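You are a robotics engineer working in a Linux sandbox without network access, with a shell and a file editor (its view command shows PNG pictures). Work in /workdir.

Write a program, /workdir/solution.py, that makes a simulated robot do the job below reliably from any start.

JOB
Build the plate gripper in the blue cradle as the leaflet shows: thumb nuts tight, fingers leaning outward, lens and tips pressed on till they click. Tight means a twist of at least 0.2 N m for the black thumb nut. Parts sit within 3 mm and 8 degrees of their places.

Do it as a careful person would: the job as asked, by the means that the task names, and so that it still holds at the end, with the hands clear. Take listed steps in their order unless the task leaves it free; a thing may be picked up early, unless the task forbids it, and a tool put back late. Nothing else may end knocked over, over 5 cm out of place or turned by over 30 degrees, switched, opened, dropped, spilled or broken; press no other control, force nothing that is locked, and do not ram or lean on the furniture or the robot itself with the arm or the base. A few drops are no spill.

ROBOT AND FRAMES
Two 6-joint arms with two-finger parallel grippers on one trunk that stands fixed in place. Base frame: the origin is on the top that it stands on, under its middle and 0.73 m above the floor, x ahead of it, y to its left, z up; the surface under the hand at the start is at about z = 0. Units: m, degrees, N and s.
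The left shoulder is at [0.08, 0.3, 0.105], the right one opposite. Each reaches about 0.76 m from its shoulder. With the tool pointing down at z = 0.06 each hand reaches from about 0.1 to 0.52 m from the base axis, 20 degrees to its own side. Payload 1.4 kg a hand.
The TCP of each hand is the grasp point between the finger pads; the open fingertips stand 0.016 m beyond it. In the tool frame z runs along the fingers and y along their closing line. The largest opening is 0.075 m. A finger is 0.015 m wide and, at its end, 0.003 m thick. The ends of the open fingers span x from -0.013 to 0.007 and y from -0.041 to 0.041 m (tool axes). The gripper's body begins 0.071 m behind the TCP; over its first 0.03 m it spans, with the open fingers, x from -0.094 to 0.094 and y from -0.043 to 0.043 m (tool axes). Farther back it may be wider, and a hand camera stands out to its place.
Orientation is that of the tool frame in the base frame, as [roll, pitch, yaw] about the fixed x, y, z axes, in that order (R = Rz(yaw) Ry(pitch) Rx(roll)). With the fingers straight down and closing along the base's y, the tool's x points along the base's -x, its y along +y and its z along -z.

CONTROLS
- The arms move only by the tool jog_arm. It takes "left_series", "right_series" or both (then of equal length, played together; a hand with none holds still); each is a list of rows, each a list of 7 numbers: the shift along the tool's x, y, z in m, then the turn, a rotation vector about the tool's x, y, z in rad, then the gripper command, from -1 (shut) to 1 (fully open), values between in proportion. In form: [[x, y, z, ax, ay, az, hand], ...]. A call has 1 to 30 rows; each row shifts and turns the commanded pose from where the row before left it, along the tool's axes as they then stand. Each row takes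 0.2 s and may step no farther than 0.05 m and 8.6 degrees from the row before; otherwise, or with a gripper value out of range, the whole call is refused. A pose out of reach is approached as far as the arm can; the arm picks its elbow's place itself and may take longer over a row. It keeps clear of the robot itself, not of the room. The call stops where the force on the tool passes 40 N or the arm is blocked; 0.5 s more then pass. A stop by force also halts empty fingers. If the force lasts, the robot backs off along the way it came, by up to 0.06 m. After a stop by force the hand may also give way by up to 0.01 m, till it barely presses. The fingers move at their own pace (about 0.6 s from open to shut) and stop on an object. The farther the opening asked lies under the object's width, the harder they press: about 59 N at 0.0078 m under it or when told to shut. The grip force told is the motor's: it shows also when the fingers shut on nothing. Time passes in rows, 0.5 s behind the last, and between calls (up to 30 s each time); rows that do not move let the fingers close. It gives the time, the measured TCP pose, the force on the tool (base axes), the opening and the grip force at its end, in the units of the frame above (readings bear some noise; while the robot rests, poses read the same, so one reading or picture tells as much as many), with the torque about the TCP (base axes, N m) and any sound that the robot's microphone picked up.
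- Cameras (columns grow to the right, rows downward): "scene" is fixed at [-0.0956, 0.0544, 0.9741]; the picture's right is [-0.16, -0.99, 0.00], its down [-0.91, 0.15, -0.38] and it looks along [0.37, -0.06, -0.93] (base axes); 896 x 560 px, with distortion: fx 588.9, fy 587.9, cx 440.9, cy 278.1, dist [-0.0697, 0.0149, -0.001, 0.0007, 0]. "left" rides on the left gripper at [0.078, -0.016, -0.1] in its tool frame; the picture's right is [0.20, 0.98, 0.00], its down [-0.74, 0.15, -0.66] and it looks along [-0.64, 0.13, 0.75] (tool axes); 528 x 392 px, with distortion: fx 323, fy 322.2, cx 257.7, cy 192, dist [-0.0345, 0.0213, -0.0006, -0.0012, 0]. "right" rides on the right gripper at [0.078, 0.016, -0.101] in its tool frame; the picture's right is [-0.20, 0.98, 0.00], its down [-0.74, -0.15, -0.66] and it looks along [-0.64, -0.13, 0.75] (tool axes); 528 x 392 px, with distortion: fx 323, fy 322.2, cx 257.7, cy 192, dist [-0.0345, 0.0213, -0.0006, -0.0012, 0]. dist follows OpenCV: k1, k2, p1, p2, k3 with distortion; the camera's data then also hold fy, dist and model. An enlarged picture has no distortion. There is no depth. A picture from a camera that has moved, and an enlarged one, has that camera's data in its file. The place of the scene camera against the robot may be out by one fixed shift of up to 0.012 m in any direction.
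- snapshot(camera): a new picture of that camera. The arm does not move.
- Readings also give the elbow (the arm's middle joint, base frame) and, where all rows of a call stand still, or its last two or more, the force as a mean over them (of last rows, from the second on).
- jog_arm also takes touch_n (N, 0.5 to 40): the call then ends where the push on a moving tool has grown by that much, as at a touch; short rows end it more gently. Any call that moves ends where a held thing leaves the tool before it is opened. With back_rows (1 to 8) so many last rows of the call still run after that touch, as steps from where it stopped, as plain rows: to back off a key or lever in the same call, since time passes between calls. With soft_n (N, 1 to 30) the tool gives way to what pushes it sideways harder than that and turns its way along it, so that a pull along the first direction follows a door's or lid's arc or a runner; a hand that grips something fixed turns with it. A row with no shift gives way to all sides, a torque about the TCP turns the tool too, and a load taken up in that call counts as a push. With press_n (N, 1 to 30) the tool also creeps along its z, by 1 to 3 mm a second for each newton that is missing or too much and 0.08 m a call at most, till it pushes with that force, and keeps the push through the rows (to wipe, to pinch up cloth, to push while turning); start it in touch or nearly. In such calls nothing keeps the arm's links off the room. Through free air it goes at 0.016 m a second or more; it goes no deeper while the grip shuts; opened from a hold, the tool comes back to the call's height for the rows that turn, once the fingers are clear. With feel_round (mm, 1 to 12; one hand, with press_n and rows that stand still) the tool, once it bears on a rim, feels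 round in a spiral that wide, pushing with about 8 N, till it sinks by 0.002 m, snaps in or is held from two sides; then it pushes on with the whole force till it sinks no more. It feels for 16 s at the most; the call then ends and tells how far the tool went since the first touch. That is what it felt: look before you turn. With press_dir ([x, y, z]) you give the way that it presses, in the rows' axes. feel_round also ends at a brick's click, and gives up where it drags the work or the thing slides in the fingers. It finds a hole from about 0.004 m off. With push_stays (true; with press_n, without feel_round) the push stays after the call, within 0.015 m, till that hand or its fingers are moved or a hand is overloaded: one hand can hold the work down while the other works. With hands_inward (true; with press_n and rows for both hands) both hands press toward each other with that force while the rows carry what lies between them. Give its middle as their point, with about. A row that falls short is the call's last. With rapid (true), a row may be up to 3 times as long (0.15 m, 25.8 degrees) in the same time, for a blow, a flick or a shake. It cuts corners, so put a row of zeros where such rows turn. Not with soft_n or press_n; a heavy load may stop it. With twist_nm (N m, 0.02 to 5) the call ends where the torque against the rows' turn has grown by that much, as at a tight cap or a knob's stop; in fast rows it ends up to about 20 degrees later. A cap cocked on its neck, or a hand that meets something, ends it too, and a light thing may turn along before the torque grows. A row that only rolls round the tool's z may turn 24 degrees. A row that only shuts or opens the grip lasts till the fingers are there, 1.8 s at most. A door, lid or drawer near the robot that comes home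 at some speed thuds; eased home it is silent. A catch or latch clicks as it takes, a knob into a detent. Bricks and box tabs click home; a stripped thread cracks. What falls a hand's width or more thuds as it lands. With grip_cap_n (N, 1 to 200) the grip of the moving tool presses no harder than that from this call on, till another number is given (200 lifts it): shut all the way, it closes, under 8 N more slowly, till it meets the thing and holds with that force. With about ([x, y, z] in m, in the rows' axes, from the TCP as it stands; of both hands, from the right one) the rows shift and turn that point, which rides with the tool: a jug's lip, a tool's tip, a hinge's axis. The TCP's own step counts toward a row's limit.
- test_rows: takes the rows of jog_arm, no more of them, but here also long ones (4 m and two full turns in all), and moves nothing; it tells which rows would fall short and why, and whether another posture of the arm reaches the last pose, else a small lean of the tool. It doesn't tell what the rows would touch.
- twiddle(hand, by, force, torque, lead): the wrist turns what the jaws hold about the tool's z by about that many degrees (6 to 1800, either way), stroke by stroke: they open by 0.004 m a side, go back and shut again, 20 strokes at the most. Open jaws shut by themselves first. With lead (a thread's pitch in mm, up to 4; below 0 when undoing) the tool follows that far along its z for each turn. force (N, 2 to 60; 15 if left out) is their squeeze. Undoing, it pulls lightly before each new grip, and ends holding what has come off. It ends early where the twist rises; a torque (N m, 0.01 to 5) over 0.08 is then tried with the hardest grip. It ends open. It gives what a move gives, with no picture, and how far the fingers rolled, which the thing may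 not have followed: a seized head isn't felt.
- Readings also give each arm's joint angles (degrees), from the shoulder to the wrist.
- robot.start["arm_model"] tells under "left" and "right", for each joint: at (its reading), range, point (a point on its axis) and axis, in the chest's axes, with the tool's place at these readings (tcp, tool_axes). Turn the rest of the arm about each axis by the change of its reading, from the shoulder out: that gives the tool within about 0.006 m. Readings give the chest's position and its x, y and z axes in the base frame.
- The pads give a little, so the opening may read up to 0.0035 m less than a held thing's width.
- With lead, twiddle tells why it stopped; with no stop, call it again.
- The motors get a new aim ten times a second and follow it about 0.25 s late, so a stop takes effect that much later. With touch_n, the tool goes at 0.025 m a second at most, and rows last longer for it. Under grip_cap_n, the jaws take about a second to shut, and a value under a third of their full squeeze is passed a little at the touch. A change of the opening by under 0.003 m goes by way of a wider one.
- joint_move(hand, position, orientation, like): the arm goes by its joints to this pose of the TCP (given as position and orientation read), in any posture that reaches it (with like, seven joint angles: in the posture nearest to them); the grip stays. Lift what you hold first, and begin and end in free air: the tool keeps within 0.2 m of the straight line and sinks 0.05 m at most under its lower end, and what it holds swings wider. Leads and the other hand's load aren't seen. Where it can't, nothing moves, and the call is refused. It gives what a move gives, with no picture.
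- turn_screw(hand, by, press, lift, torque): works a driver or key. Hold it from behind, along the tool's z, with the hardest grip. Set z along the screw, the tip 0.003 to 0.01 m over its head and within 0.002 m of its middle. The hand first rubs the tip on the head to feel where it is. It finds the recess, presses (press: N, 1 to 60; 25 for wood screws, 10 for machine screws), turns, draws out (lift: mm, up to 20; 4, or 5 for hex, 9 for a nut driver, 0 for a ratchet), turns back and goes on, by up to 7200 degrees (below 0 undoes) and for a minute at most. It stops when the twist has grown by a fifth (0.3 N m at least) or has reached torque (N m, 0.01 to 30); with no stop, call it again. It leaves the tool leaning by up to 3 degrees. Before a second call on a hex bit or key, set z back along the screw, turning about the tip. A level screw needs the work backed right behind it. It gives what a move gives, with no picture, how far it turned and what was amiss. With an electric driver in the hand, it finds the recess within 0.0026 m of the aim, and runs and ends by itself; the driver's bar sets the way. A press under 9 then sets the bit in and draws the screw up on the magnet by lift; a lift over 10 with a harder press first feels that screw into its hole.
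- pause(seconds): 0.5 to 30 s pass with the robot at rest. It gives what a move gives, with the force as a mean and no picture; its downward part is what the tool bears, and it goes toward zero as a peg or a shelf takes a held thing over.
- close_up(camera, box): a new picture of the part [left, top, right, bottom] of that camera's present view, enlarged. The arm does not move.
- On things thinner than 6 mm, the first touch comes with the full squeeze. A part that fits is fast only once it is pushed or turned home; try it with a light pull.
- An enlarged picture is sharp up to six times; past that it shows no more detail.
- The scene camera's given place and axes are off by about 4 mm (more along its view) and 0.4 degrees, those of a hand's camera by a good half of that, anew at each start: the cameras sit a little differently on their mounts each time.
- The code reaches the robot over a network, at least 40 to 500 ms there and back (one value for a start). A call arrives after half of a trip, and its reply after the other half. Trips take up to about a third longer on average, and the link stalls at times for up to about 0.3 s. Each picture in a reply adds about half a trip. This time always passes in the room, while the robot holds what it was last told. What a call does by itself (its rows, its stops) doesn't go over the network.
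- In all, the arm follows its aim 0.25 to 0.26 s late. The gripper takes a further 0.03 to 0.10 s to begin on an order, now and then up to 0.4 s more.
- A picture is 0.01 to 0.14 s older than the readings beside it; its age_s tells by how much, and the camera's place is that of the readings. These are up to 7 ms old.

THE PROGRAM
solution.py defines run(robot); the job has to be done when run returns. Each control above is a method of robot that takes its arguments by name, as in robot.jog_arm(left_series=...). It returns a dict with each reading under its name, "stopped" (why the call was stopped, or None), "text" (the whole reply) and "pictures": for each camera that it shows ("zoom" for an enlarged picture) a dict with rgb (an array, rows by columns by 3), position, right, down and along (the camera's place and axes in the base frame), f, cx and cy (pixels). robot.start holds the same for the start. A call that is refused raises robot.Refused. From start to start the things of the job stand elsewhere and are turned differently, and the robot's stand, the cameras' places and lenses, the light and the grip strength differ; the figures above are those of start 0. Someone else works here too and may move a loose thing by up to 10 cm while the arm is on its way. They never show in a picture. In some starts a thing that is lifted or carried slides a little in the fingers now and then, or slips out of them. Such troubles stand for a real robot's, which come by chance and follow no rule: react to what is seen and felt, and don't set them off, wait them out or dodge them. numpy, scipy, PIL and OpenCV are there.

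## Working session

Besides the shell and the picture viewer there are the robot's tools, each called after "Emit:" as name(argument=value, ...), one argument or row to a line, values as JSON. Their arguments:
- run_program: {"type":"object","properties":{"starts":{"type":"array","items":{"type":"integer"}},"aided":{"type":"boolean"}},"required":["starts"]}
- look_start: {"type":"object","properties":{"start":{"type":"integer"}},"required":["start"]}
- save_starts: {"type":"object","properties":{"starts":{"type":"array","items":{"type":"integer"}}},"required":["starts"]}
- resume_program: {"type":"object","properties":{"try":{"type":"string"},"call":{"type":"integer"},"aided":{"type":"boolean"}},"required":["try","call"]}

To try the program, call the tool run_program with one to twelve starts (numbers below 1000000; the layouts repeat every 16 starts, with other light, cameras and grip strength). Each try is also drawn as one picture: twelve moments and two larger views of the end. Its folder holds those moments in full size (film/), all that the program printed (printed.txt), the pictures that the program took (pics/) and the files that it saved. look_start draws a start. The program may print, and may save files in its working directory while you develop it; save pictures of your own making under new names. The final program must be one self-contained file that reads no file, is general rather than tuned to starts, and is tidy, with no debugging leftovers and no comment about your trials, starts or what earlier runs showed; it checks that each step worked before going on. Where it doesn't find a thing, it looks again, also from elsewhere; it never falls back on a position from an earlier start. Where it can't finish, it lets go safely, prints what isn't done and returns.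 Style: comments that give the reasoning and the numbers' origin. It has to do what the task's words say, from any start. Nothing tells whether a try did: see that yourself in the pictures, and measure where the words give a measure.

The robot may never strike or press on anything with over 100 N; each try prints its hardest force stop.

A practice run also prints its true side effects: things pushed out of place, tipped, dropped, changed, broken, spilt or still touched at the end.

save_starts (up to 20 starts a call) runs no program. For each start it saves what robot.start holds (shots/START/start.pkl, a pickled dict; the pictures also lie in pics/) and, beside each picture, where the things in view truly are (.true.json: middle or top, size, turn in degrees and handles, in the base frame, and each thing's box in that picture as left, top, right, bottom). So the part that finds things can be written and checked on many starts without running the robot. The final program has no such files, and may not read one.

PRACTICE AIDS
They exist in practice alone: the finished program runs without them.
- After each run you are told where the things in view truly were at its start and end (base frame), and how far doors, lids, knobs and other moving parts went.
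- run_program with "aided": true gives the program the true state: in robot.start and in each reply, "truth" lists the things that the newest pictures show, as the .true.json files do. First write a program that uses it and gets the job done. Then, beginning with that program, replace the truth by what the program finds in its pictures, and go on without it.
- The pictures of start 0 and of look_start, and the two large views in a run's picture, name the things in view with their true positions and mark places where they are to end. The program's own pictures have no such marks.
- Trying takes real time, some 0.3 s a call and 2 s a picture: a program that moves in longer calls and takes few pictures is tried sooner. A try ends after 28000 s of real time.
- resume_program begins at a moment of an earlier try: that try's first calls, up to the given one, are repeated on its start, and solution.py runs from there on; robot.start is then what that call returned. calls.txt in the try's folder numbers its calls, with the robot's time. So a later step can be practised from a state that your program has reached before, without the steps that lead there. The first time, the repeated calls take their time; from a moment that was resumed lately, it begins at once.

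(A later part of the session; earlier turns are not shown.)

View /workdir/pics/m0.png

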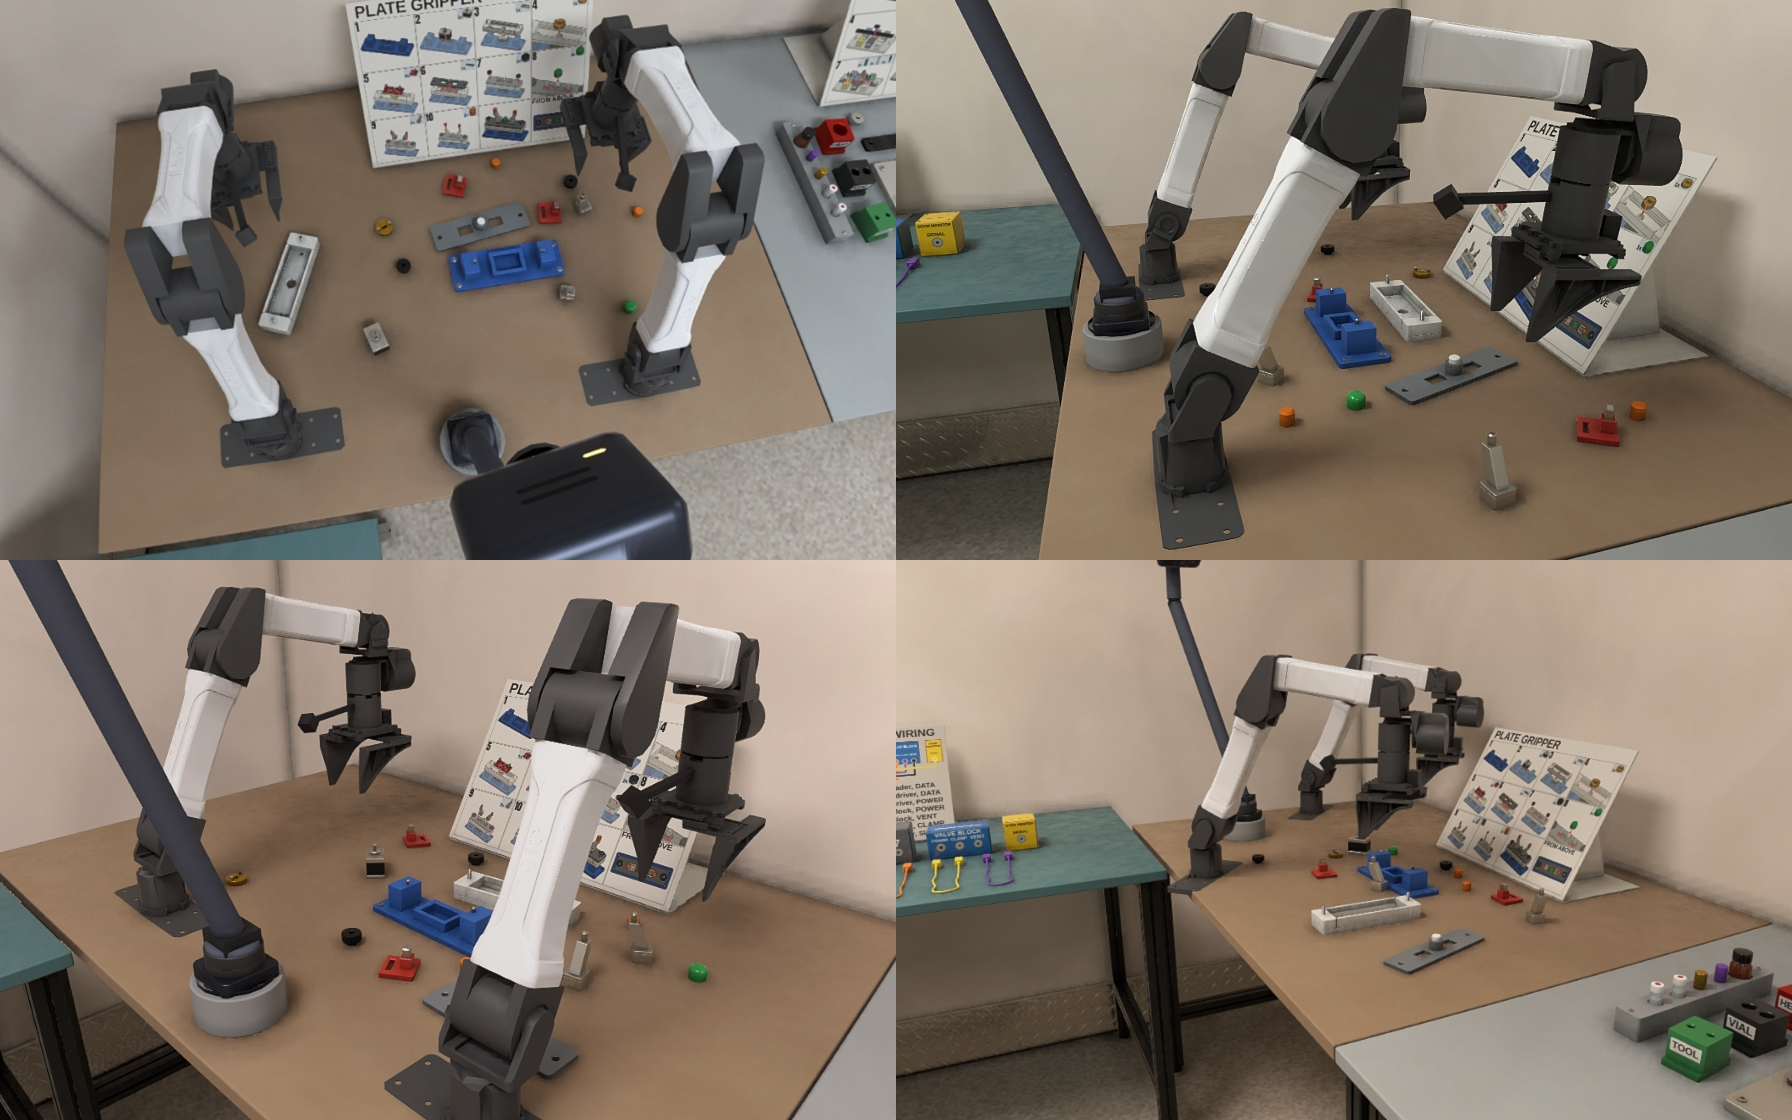

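View /workdir/pics/m1.png

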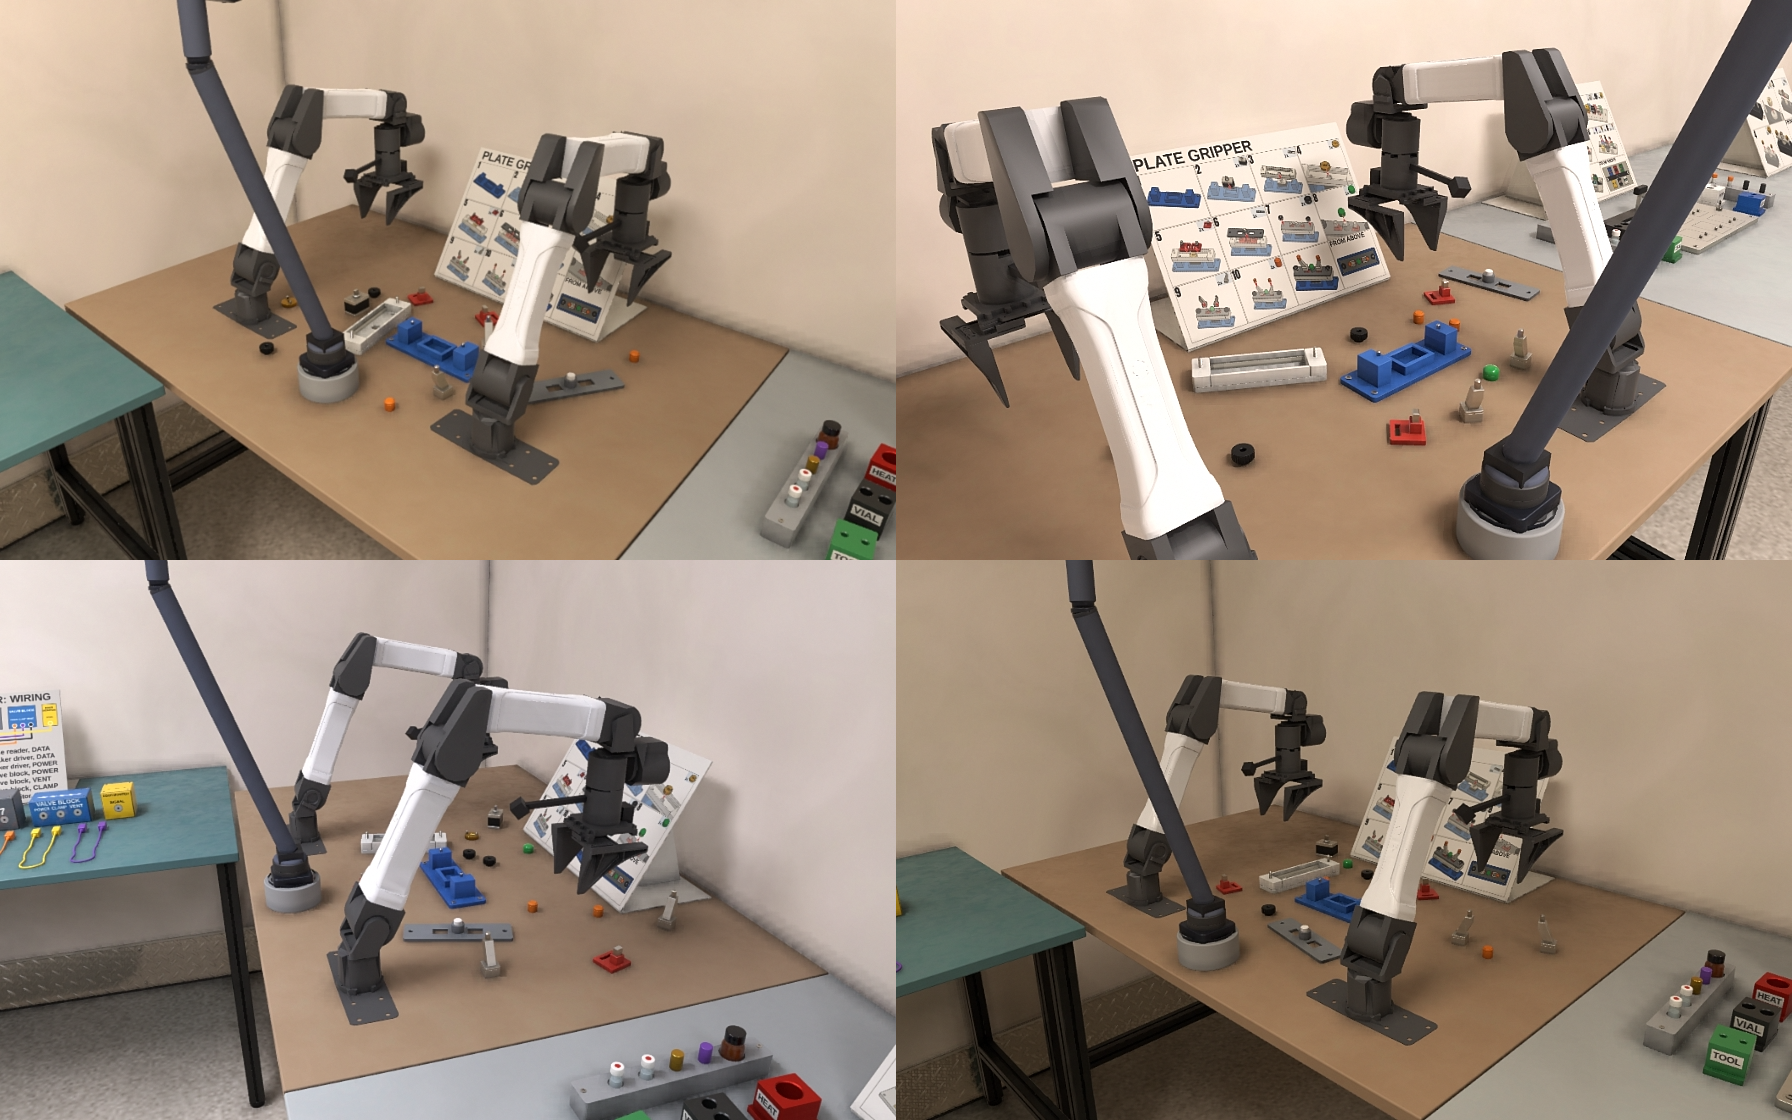

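View /workdir/pics/m2.png

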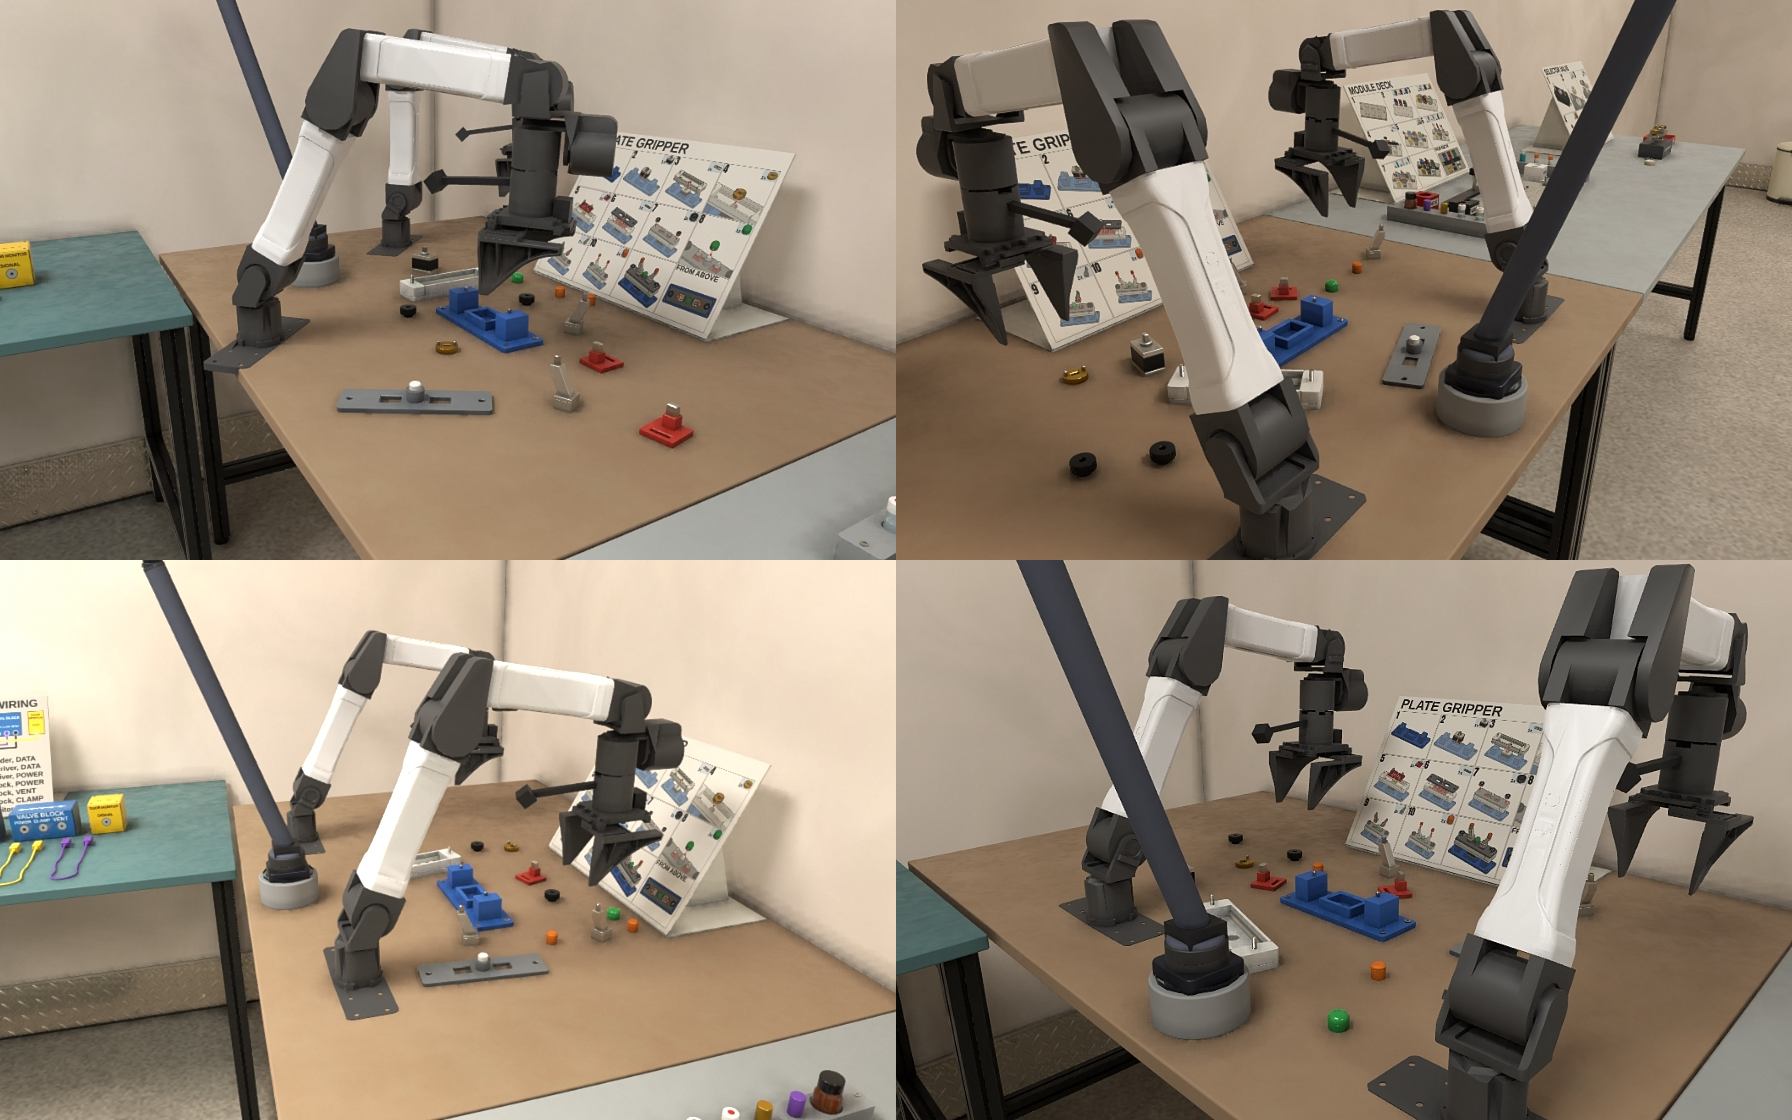

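View /workdir/pics/m3.png

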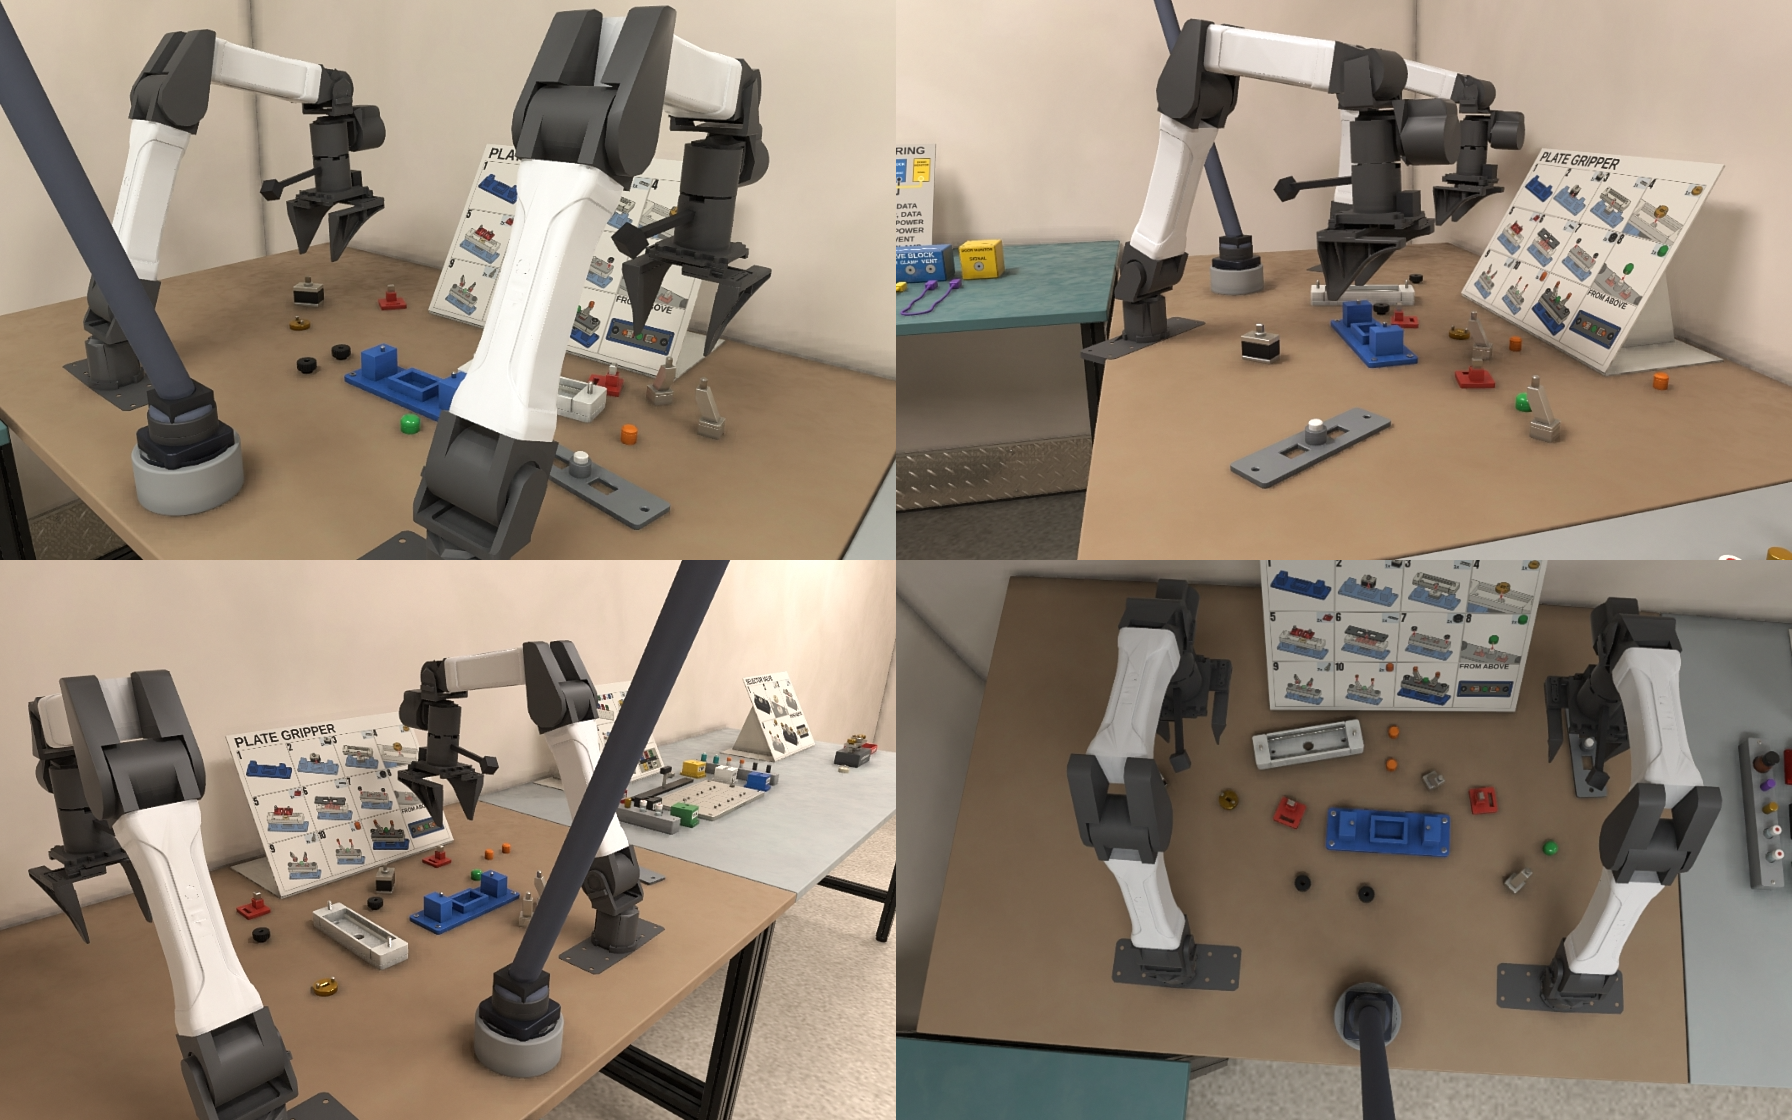

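```bash
cd /workdir; python3 - <<'EOF'
import pickle, json, numpy as np
for i in range(16):
    s=pickle.load(open(f'shots/{i}/start.pkl','rb'))
    print(i, s['left_position'], s['left_orientation'], s['right_position'], s['right_orientation'], s['chest position'], s['arm_model']['left']['point'][0], s['arm_model']['right']['point'][0])
    print('   ', [(k, p['f'], p['rgb'].shape) for k,p in s['pictures'].items()], s['pictures']['scene']['dist'], s['pictures']['left']['dist'])
    t=json.load(open(f'shots/{i}/pics/000_scene.true.json'))['things']
    print('   ',sorted(set((x['name'][-6:],tuple(x['size']),x['foot_top_z'][0]) for x in t if x['name'].split()[-1] in('motor','housing','cover','finger'))))
EOF
```

```text
0 [0.3972, 0.2935, 0.1235] [-179.3, -0.3, -179.9] [0.3988, -0.2938, 0.1275] [179.3, -1.0, 179.8] [0.0, -0.0001, 0.1049] [0.06, 0.3, -0.0409] [0.06, -0.3, -0.0409]
    [('scene', 588.9, (560, 896, 3)), ('right', 323.0, (392, 528, 3)), ('left', 323.0, (392, 528, 3))] [-0.0697  0.0149 -0.001   0.0007  0.    ] [-0.0345  0.0213 -0.0006 -0.0012  0.    ]
    [(' cover', (0.18, 0.052, 0.027), 0.0), (' motor', (0.044, 0.028, 0.05), 0.0), ('finger', (0.032, 0.024, 0.063), 0.0), ('ousing', (0.18, 0.052, 0.04), 0.0)]
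1 [0.3973, 0.2947, 0.1061] [-179.4, -0.2, -179.7] [0.398, -0.2932, 0.129] [179.2, 0.2, 179.9] [-0.0001, -0.0, 0.1048] [0.06, 0.3, -0.0409] [0.06, -0.3, -0.0409]
    [('scene', 715.3, (560, 896, 3)), ('right', 323.0, (392, 528, 3)), ('left', 323.0, (392, 528, 3))] [-0.0697  0.0149 -0.001   0.0007  0.    ] [-0.0345  0.0213 -0.0006 -0.0012  0.    ]
    [(' cover', (0.18, 0.052, 0.027), 0.0), ('finger', (0.032, 0.024, 0.063), 0.0), ('ousing', (0.18, 0.052, 0.04), 0.0)]
2 [0.3977, 0.2938, 0.117] [-179.4, -0.2, 180.0] [0.3973, -0.2947, 0.1246] [179.4, -0.7, 179.7] [0.0001, -0.0, 0.1051] [0.06, 0.3, -0.0409] [0.06, -0.3, -0.0409]
    [('scene', 715.3, (560, 896, 3)), ('right', 323.0, (392, 528, 3)), ('left', 323.0, (392, 528, 3))] [-0.0697  0.0149 -0.001   0.0007  0.    ] [-0.0345  0.0213 -0.0006 -0.0012  0.    ]
    [(' cover', (0.18, 0.052, 0.027), 0.0), (' motor', (0.044, 0.028, 0.05), 0.0), ('finger', (0.032, 0.024, 0.063), 0.0), ('ousing', (0.18, 0.052, 0.04), 0.0)]
3 [0.3878, 0.2202, 0.124] [-179.5, -0.3, 179.7] [0.3972, -0.2943, 0.1245] [179.2, -0.8, 179.6] [-0.0, -0.0, 0.1048] [0.06, 0.3, -0.0409] [0.06, -0.3, -0.0409]
    [('scene', 715.3, (560, 896, 3)), ('right', 323.0, (392, 528, 3)), ('left', 323.0, (392, 528, 3))] [-0.0697  0.0149 -0.001   0.0007  0.    ] [-0.0345  0.0213 -0.0006 -0.0012  0.    ]
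    [(' cover', (0.18, 0.052, 0.027), 0.0), (' motor', (0.044, 0.028, 0.05), 0.0), ('finger', (0.032, 0.024, 0.063), 0.0), ('ousing', (0.18, 0.052, 0.04), 0.0)]
4 [0.398, 0.2939, 0.1225] [-179.2, -0.2, -179.8] [0.3972, -0.294, 0.1279] [179.2, -0.2, 179.8] [0.0, 0.0001, 0.105] [0.06, 0.3, -0.0409] [0.06, -0.3, -0.0409]
    [('scene', 715.3, (560, 896, 3)), ('right', 323.0, (392, 528, 3)), ('left', 323.0, (392, 528, 3))] [-0.0697  0.0149 -0.001   0.0007  0.    ] [-0.0345  0.0213 -0.0006 -0.0012  0.    ]
    [(' cover', (0.18, 0.052, 0.027), 0.0), (' motor', (0.044, 0.028, 0.05), 0.0), ('finger', (0.032, 0.024, 0.063), 0.0), ('ousing', (0.18, 0.052, 0.04), 0.0)]
5 [0.3981, 0.2941, 0.1164] [-179.2, -0.2, -179.8] [0.3987, -0.2945, 0.1245] [179.5, -0.4, 179.8] [0.0001, 0.0, 0.105] [0.06, 0.3, -0.0409] [0.06, -0.3, -0.0409]
    [('scene', 715.3, (560, 896, 3)), ('right', 323.0, (392, 528, 3)), ('left', 323.0, (392, 528, 3))] [-0.0697  0.0149 -0.001   0.0007  0.    ] [-0.0345  0.0213 -0.0006 -0.0012  0.    ]
    [(' cover', (0.18, 0.052, 0.027), 0.0), (' motor', (0.044, 0.028, 0.05), 0.0), ('finger', (0.032, 0.024, 0.063), 0.0), ('ousing', (0.18, 0.052, 0.04), 0.0)]
6 [0.398, 0.2936, 0.1178] [-179.3, -0.1, 180.0] [0.3978, -0.294, 0.1253] [179.3, -0.5, 179.8] [-0.0001, -0.0002, 0.105] [0.06, 0.3, -0.0409] [0.06, -0.3, -0.0409]
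    [('scene', 715.3, (560, 896, 3)), ('right', 323.0, (392, 528, 3)), ('left', 323.0, (392, 528, 3))] [-0.0697  0.0149 -0.001   0.0007  0.    ] [-0.0345  0.0213 -0.0006 -0.0012  0.    ]
    [(' cover', (0.18, 0.052, 0.027), 0.0), (' motor', (0.044, 0.028, 0.05), 0.0), ('finger', (0.032, 0.024, 0.063), 0.0), ('ousing', (0.18, 0.052, 0.04), 0.0)]
7 [0.3984, 0.2938, 0.1179] [-179.4, 0.1, -179.9] [0.398, -0.2944, 0.1249] [179.3, -0.5, 179.7] [0.0001, 0.0001, 0.105] [0.06, 0.3, -0.0409] [0.06, -0.3, -0.0409]
    [('scene', 715.3, (560, 896, 3)), ('right', 323.0, (392, 528, 3)), ('left', 323.0, (392, 528, 3))] [-0.0697  0.0149 -0.001   0.0007  0.    ] [-0.0345  0.0213 -0.0006 -0.0012  0.    ]
    [(' cover', (0.18, 0.052, 0.027), 0.0), (' motor', (0.044, 0.028, 0.05), 0.0), ('finger', (0.032, 0.024, 0.063), 0.0), ('ousing', (0.18, 0.052, 0.04), 0.0)]
8 [0.3057, 0.2945, 0.1427] [-179.2, -0.2, -179.8] [0.398, -0.2946, 0.1247] [179.4, -0.6, 179.7] [-0.0001, -0.0002, 0.1048] [0.06, 0.3, -0.0409] [0.06, -0.3, -0.0409]
    [('scene', 715.3, (560, 896, 3)), ('right', 323.0, (392, 528, 3)), ('left', 323.0, (392, 528, 3))] [-0.0697  0.0149 -0.001   0.0007  0.    ] [-0.0345  0.0213 -0.0006 -0.0012  0.    ]
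    [(' cover', (0.18, 0.052, 0.027), 0.0), (' motor', (0.044, 0.028, 0.05), 0.0), ('finger', (0.032, 0.024, 0.063), 0.0), ('ousing', (0.18, 0.052, 0.04), 0.0)]
9 [0.397, 0.2944, 0.1272] [-179.5, -0.3, -179.7] [0.3968, -0.2952, 0.1256] [179.3, -0.6, -179.1] [-0.0, 0.0002, 0.105] [0.06, 0.3, -0.0409] [0.06, -0.3, -0.0409]
    [('scene', 715.3, (560, 896, 3)), ('right', 323.0, (392, 528, 3)), ('left', 323.0, (392, 528, 3))] [-0.0697  0.0149 -0.001   0.0007  0.    ] [-0.0345  0.0213 -0.0006 -0.0012  0.    ]
    [(' cover', (0.18, 0.052, 0.027), 0.0), (' motor', (0.044, 0.028, 0.05), 0.0), ('finger', (0.032, 0.024, 0.063), 0.0), ('ousing', (0.18, 0.052, 0.04), 0.0)]
10 [0.3977, 0.2943, 0.1174] [-179.4, -0.2, -179.7] [0.3975, -0.2945, 0.1251] [179.3, -0.6, 179.7] [0.0, 0.0, 0.1049] [0.06, 0.3, -0.0409] [0.06, -0.3, -0.0409]
    [('scene', 715.3, (560, 896, 3)), ('right', 323.0, (392, 528, 3)), ('left', 323.0, (392, 528, 3))] [-0.0697  0.0149 -0.001   0.0007  0.    ] [-0.0345  0.0213 -0.0006 -0.0012  0.    ]
    [(' cover', (0.18, 0.052, 0.027), 0.0), ('finger', (0.032, 0.024, 0.063), 0.0), ('ousing', (0.18, 0.052, 0.04), 0.0)]
11 [0.3974, 0.2938, 0.117] [-179.2, -0.3, -179.8] [0.3986, -0.2941, 0.1245] [179.3, -0.5, 179.7] [0.0, -0.0, 0.1049] [0.06, 0.3, -0.0409] [0.06, -0.3, -0.0409]
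    [('scene', 690.7, (560, 896, 3)), ('right', 323.0, (392, 528, 3)), ('left', 323.0, (392, 528, 3))] [-0.0697  0.0149 -0.001   0.0007  0.    ] [-0.0345  0.0213 -0.0006 -0.0012  0.    ]
    [(' cover', (0.18, 0.052, 0.027), 0.0), (' motor', (0.044, 0.028, 0.05), 0.0), ('finger', (0.032, 0.024, 0.063), 0.0), ('ousing', (0.18, 0.052, 0.04), 0.0)]
12 [0.395, 0.2937, 0.1179] [-179.2, -0.7, -179.9] [0.3979, -0.2946, 0.1252] [179.5, -0.6, 179.6] [0.0001, -0.0, 0.1051] [0.06, 0.3, -0.0409] [0.06, -0.3, -0.0409]
    [('scene', 715.3, (560, 896, 3)), ('right', 323.0, (392, 528, 3)), ('left', 323.0, (392, 528, 3))] [-0.0697  0.0149 -0.001   0.0007  0.    ] [-0.0345  0.0213 -0.0006 -0.0012  0.    ]
    [(' cover', (0.18, 0.052, 0.027), 0.0), (' motor', (0.044, 0.028, 0.05), 0.0), ('finger', (0.032, 0.024, 0.063), 0.0), ('ousing', (0.18, 0.052, 0.04), 0.0)]
13 [0.3057, 0.2943, 0.1252] [-179.3, -0.2, -179.9] [0.3984, -0.2949, 0.1254] [179.4, -0.4, 179.8] [0.0, -0.0, 0.105] [0.06, 0.3, -0.0409] [0.06, -0.3, -0.0409]
    [('scene', 686.5, (560, 896, 3)), ('right', 323.0, (392, 528, 3)), ('left', 323.0, (392, 528, 3))] [-0.0697  0.0149 -0.001   0.0007  0.    ] [-0.0345  0.0213 -0.0006 -0.0012  0.    ]
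    [(' cover', (0.18, 0.052, 0.027), 0.0), (' motor', (0.044, 0.028, 0.05), 0.0), ('finger', (0.032, 0.024, 0.063), 0.0), ('ousing', (0.18, 0.052, 0.04), 0.0)]
14 [0.3977, 0.2942, 0.1181] [-179.4, -0.2, -179.7] [0.3977, -0.2947, 0.1249] [179.5, -0.7, 179.8] [0.0002, -0.0001, 0.1052] [0.06, 0.3, -0.0409] [0.06, -0.3, -0.0409]
    [('scene', 642.2, (560, 896, 3)), ('right', 323.0, (392, 528, 3)), ('left', 323.0, (392, 528, 3))] [-0.0697  0.0149 -0.001   0.0007  0.    ] [-0.0345  0.0213 -0.0006 -0.0012  0.    ]
    [(' cover', (0.18, 0.052, 0.027), 0.0), (' motor', (0.044, 0.028, 0.05), 0.0), ('finger', (0.032, 0.024, 0.063), 0.0), ('ousing', (0.18, 0.052, 0.04), 0.0)]
15 [0.3974, 0.294, 0.1131] [-179.3, -0.3, -179.9] [0.3986, -0.2945, 0.1243] [179.4, -0.6, 179.8] [-0.0001, -0.0, 0.1051] [0.06, 0.3, -0.0409] [0.06, -0.3, -0.0409]
    [('scene', 704.8, (560, 896, 3)), ('right', 323.0, (392, 528, 3)), ('left', 323.0, (392, 528, 3))] [-0.0697  0.0149 -0.001   0.0007  0.    ] [-0.0345  0.0213 -0.0006 -0.0012  0.    ]
    [(' cover', (0.18, 0.052, 0.027), 0.0), (' motor', (0.044, 0.028, 0.05), 0.0), ('finger', (0.032, 0.024, 0.063), 0.0), ('ousing', (0.18, 0.052, 0.04), 0.0)]
```

```bash
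cd /workdir; cat > solution.py <<'EOF'
import numpy as np, time, os
def run(robot):
    print(os.getcwd(), os.cpu_count())
    def j(tag,**k):
        t=time.time(); r=robot.jog_arm(**k)
        print(tag,'%.2fs'%(time.time()-t),r['time_s'],r['right_position'],r['right_orientation'],r['right_wrist_force'],r['right_joint angles'],list(r['pictures'].keys()),r['stopped'])
        return r
    r=j('zero',right_series=[[0,0,0,0,0,0,1]])
    print(r['text']); print(r.keys(), type(r['pictures']))
    j('zero',right_series=[[0,0,0,0,0,0,1]])
    j('zero',right_series=[[0,0,0,0,0,0,1]]*3)
    for i in range(5): j('x+1mm',right_series=[[0.001,0,0,0,0,0,1]])
    for i in range(5): j('x-1mm',right_series=[[-0.001,0,0,0,0,0,1]])
    for i in range(5): j('y+1mm',right_series=[[0,0.001,0,0,0,0,1]])
    for i in range(5): j('y-1mm',right_series=[[0,-0.001,0,0,0,0,1]])
    for i in range(4): j('z-2mm',right_series=[[0,0,-0.002,0,0,0,1]])
    for i in range(4): j('z+2mm',right_series=[[0,0,0.002,0,0,0,1]])
    j('big',right_series=[[0.03,0.03,-0.01,0,0,0,1]]*3)
    t=time.time(); r=robot.pause(seconds=0.5); print(time.time()-t, r['text'])
    t=time.time(); r=robot.snapshot(camera='right'); print(time.time()-t, r['text'],r.keys())
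    t=time.time(); r=robot.close_up(camera='right',box=[132,98,396,294]); print(time.time()-t, r['text'],r['pictures']['zoom']['rgb'].shape)
    t=time.time(); r=robot.close_up(camera='right',box=[0,0,528,392]); print(time.time()-t, r['text'],r['pictures']['zoom']['rgb'].shape)
    t=time.time(); r=robot.joint_move(hand='right',position=[0.3,-0.1,0.15],orientation=[180,0,180]); print(time.time()-t, r['text'])
    t=time.time(); r=robot.test_rows(right_series=[[-0.5,0,0,0,0,0,1]]); print(time.time()-t, r['text'], r.keys())
EOF
```

```text
(no output)
```

Emit:
run_program(
  starts=[0],
)

```text
start 0: the program ran to its end; ended at 36 s after 38 calls; force stops 0; side effects: none; picture: runs/003_start0/film.png
truly, at the start (base frame, m): drive motor middle [0.193, 0.126, 0.025], turned -164.0 degrees; gripper housing middle [0.323, 0.263, 0.02], turned -22.0 degrees; crank disc middle [0.406, 0.086, 0.008], turned 112.0 degrees; gripper cover middle [0.38, -0.088, 0.014], turned -82.0 degrees; jaw slider middle [0.472, -0.058, 0.017], turned -112.0 degrees; gripper finger middle [0.384, -0.281, 0.032], turned 104.0 degrees; jaw slider middle [0.386, -0.221, 0.017], turned -98.0 degrees; gripper finger middle [0.219, -0.21, 0.032], turned 161.0 degrees; lamp lens middle [0.18, -0.316, 0.009], turned 111.0 degrees; black thumb nut middle [0.322, 0.062, 0.008], turned -141.0 degrees; finger tip middle [0.359, -0.383, 0.009], turned -60.0 degrees; black thumb nut middle [0.441, -0.275, 0.008], turned 70.0 degrees; finger tip middle [0.505, -0.144, 0.009], turned -67.0 degrees; leaflet middle [0.634, -0.12, 0.133], turned -90.0 degrees
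truly, at the end (base frame, m): drive motor middle [0.193, 0.126, 0.025], turned -164.0 degrees; gripper housing middle [0.323, 0.263, 0.02], turned -22.0 degrees; crank disc middle [0.406, 0.086, 0.008], turned 112.0 degrees; gripper cover middle [0.38, -0.088, 0.014], turned -82.0 degrees; jaw slider middle [0.472, -0.058, 0.017], turned -112.0 degrees; gripper finger middle [0.384, -0.281, 0.032], turned 104.0 degrees; jaw slider middle [0.386, -0.221, 0.017], turned -98.0 degrees; gripper finger middle [0.219, -0.21, 0.032], turned 161.0 degrees; lamp lens middle [0.18, -0.316, 0.009], turned 111.0 degrees; black thumb nut middle [0.322, 0.062, 0.008], turned -141.0 degrees; finger tip middle [0.359, -0.383, 0.009], turned -60.0 degrees; black thumb nut middle [0.441, -0.275, 0.008], turned 70.0 degrees; finger tip middle [0.505, -0.144, 0.009], turned -67.0 degrees; leaflet middle [0.634, -0.12, 0.133], turned -90.0 degrees
 179.7] [-0.3, 0.6, 0.6] [0.7, 26.1, 0.0, 70.8, 84.4, 89.2, 1.0] [] None
z+2mm 1.42s 29.6 [0.3975, -0.2932, 0.1326] [179.2, -1.3, 179.7] [0.8, 0.2, 0.2] [0.7, 26.1, 0.0, 70.8, 84.3, 89.2, 1.0] [] None
z+2mm 0.82s 30.7 [0.3991, -0.2932, 0.1324] [179.2, -0.9, 179.7] [1.2, 0.2, 1.3] [0.7, 26.1, 0.0, 70.9, 83.9, 89.2, 1.0] [] None
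big 0.86s 32.1 [0.316, -0.2052, 0.1615] [179.0, -0.2, -178.2] [0.9, 0.9, 1.4] [17.2, 9.8, 0.0, 85.7, 84.4, 88.9, 15.4] [] None
0.7277045249938965 time_s: 33.3
left_position: [0.3972, 0.2932, 0.1236]
left_orientation: [-179.3, -0.2, -179.9]
left_wrist_force: [0.7, 0.6, 0.0]
left_mean force: [-0.06, -0.16, 0.44]
left_ft_torque: [0.02, -0.01, -0.01]
left_grip_width: 0.0749
left_finger_force: 0.1
left_joint angles: [0.7, 24.8, 0.0, 74.7, 80.8, 89.3, 0.8]
left_elbow: [0.1899, 0.2966, 0.3455]
right_position: [0.313, -0.2034, 0.1603]
right_orientation: [179.1, -0.8, -179.8]
right_wrist_force: [2.3, 0.7, 1.4]
right_mean force: [2.28, 0.45, 1.15]
right_ft_torque: [0.0, -0.04, 0.0]
right_grip_width: 0.0751
right_finger_force: 0.1
right_joint angles: [17.5, 9.7, 0.0, 86.1, 84.6, 88.9, 17.3]
right_elbow: [0.1233, -0.2802, 0.3654]
chest position: [0.0, -0.0001, 0.1049]
chest axes: [[1.0, 0.0, 0.0], [0.0, 1.0, 0.0], [0.0, 0.0, 1.0]]
1.200256586074829 taken dict_keys(['stopped', 'text', 'taken', 'pictures'])
1.0039381980895996 1.98 times; it has an f, cx and cy of its own (393, 528, 3)
1.0655641555786133 0.99 times; it has an f, cx and cy of its own (393, 528, 3)
0.7456984519958496 time_s: 35.8
left_position: [0.3972, 0.2933, 0.1236]
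left_orientation: [-179.3, -0.2, -179.9]
left_wrist_force: [-0.2, 0.8, -0.3]
left_ft_torque: [-0.01, -0.02, -0.01]
left_grip_width: 0.0749
left_finger_force: 0.0
left_joint angles: [0.7, 24.8, 0.0, 74.7, 80.8, 89.3, 0.8]
left_elbow: [0.1899, 0.2966, 0.3455]
right_position: [0.2942, -0.1051, 0.1492]
right_orientation: [179.7, -1.1, -177.5]
right_wrist_force: [-3.5, -1.9, -2.3]
right_ft_torque: [-0.04, -0.03, 0.05]
right_grip_width: 0.0751
right_finger_force: 0.1
right_joint angles: [34.9, 16.1, 0.0, 80.8, 83.8, 89.2, 32.4]
right_elbow: [0.1376, -0.2474, 0.3582]
chest position: [0.0, -0.0001, 0.1049]
chest axes: [[1.0, 0.0, 0.0], [0.0, 1.0, 0.0], [0.0, 0.0, 1.0]]
0.4427046775817871 right hand would fall short: row 1 (row 1: joint 4 at its end (1 is at the shoulder); short by 0.45 m and 0.0 degrees; no clear posture reaches the last pose from here) dict_keys(['stopped', 'text', 'right hand would fall short', 'pictures'])
```

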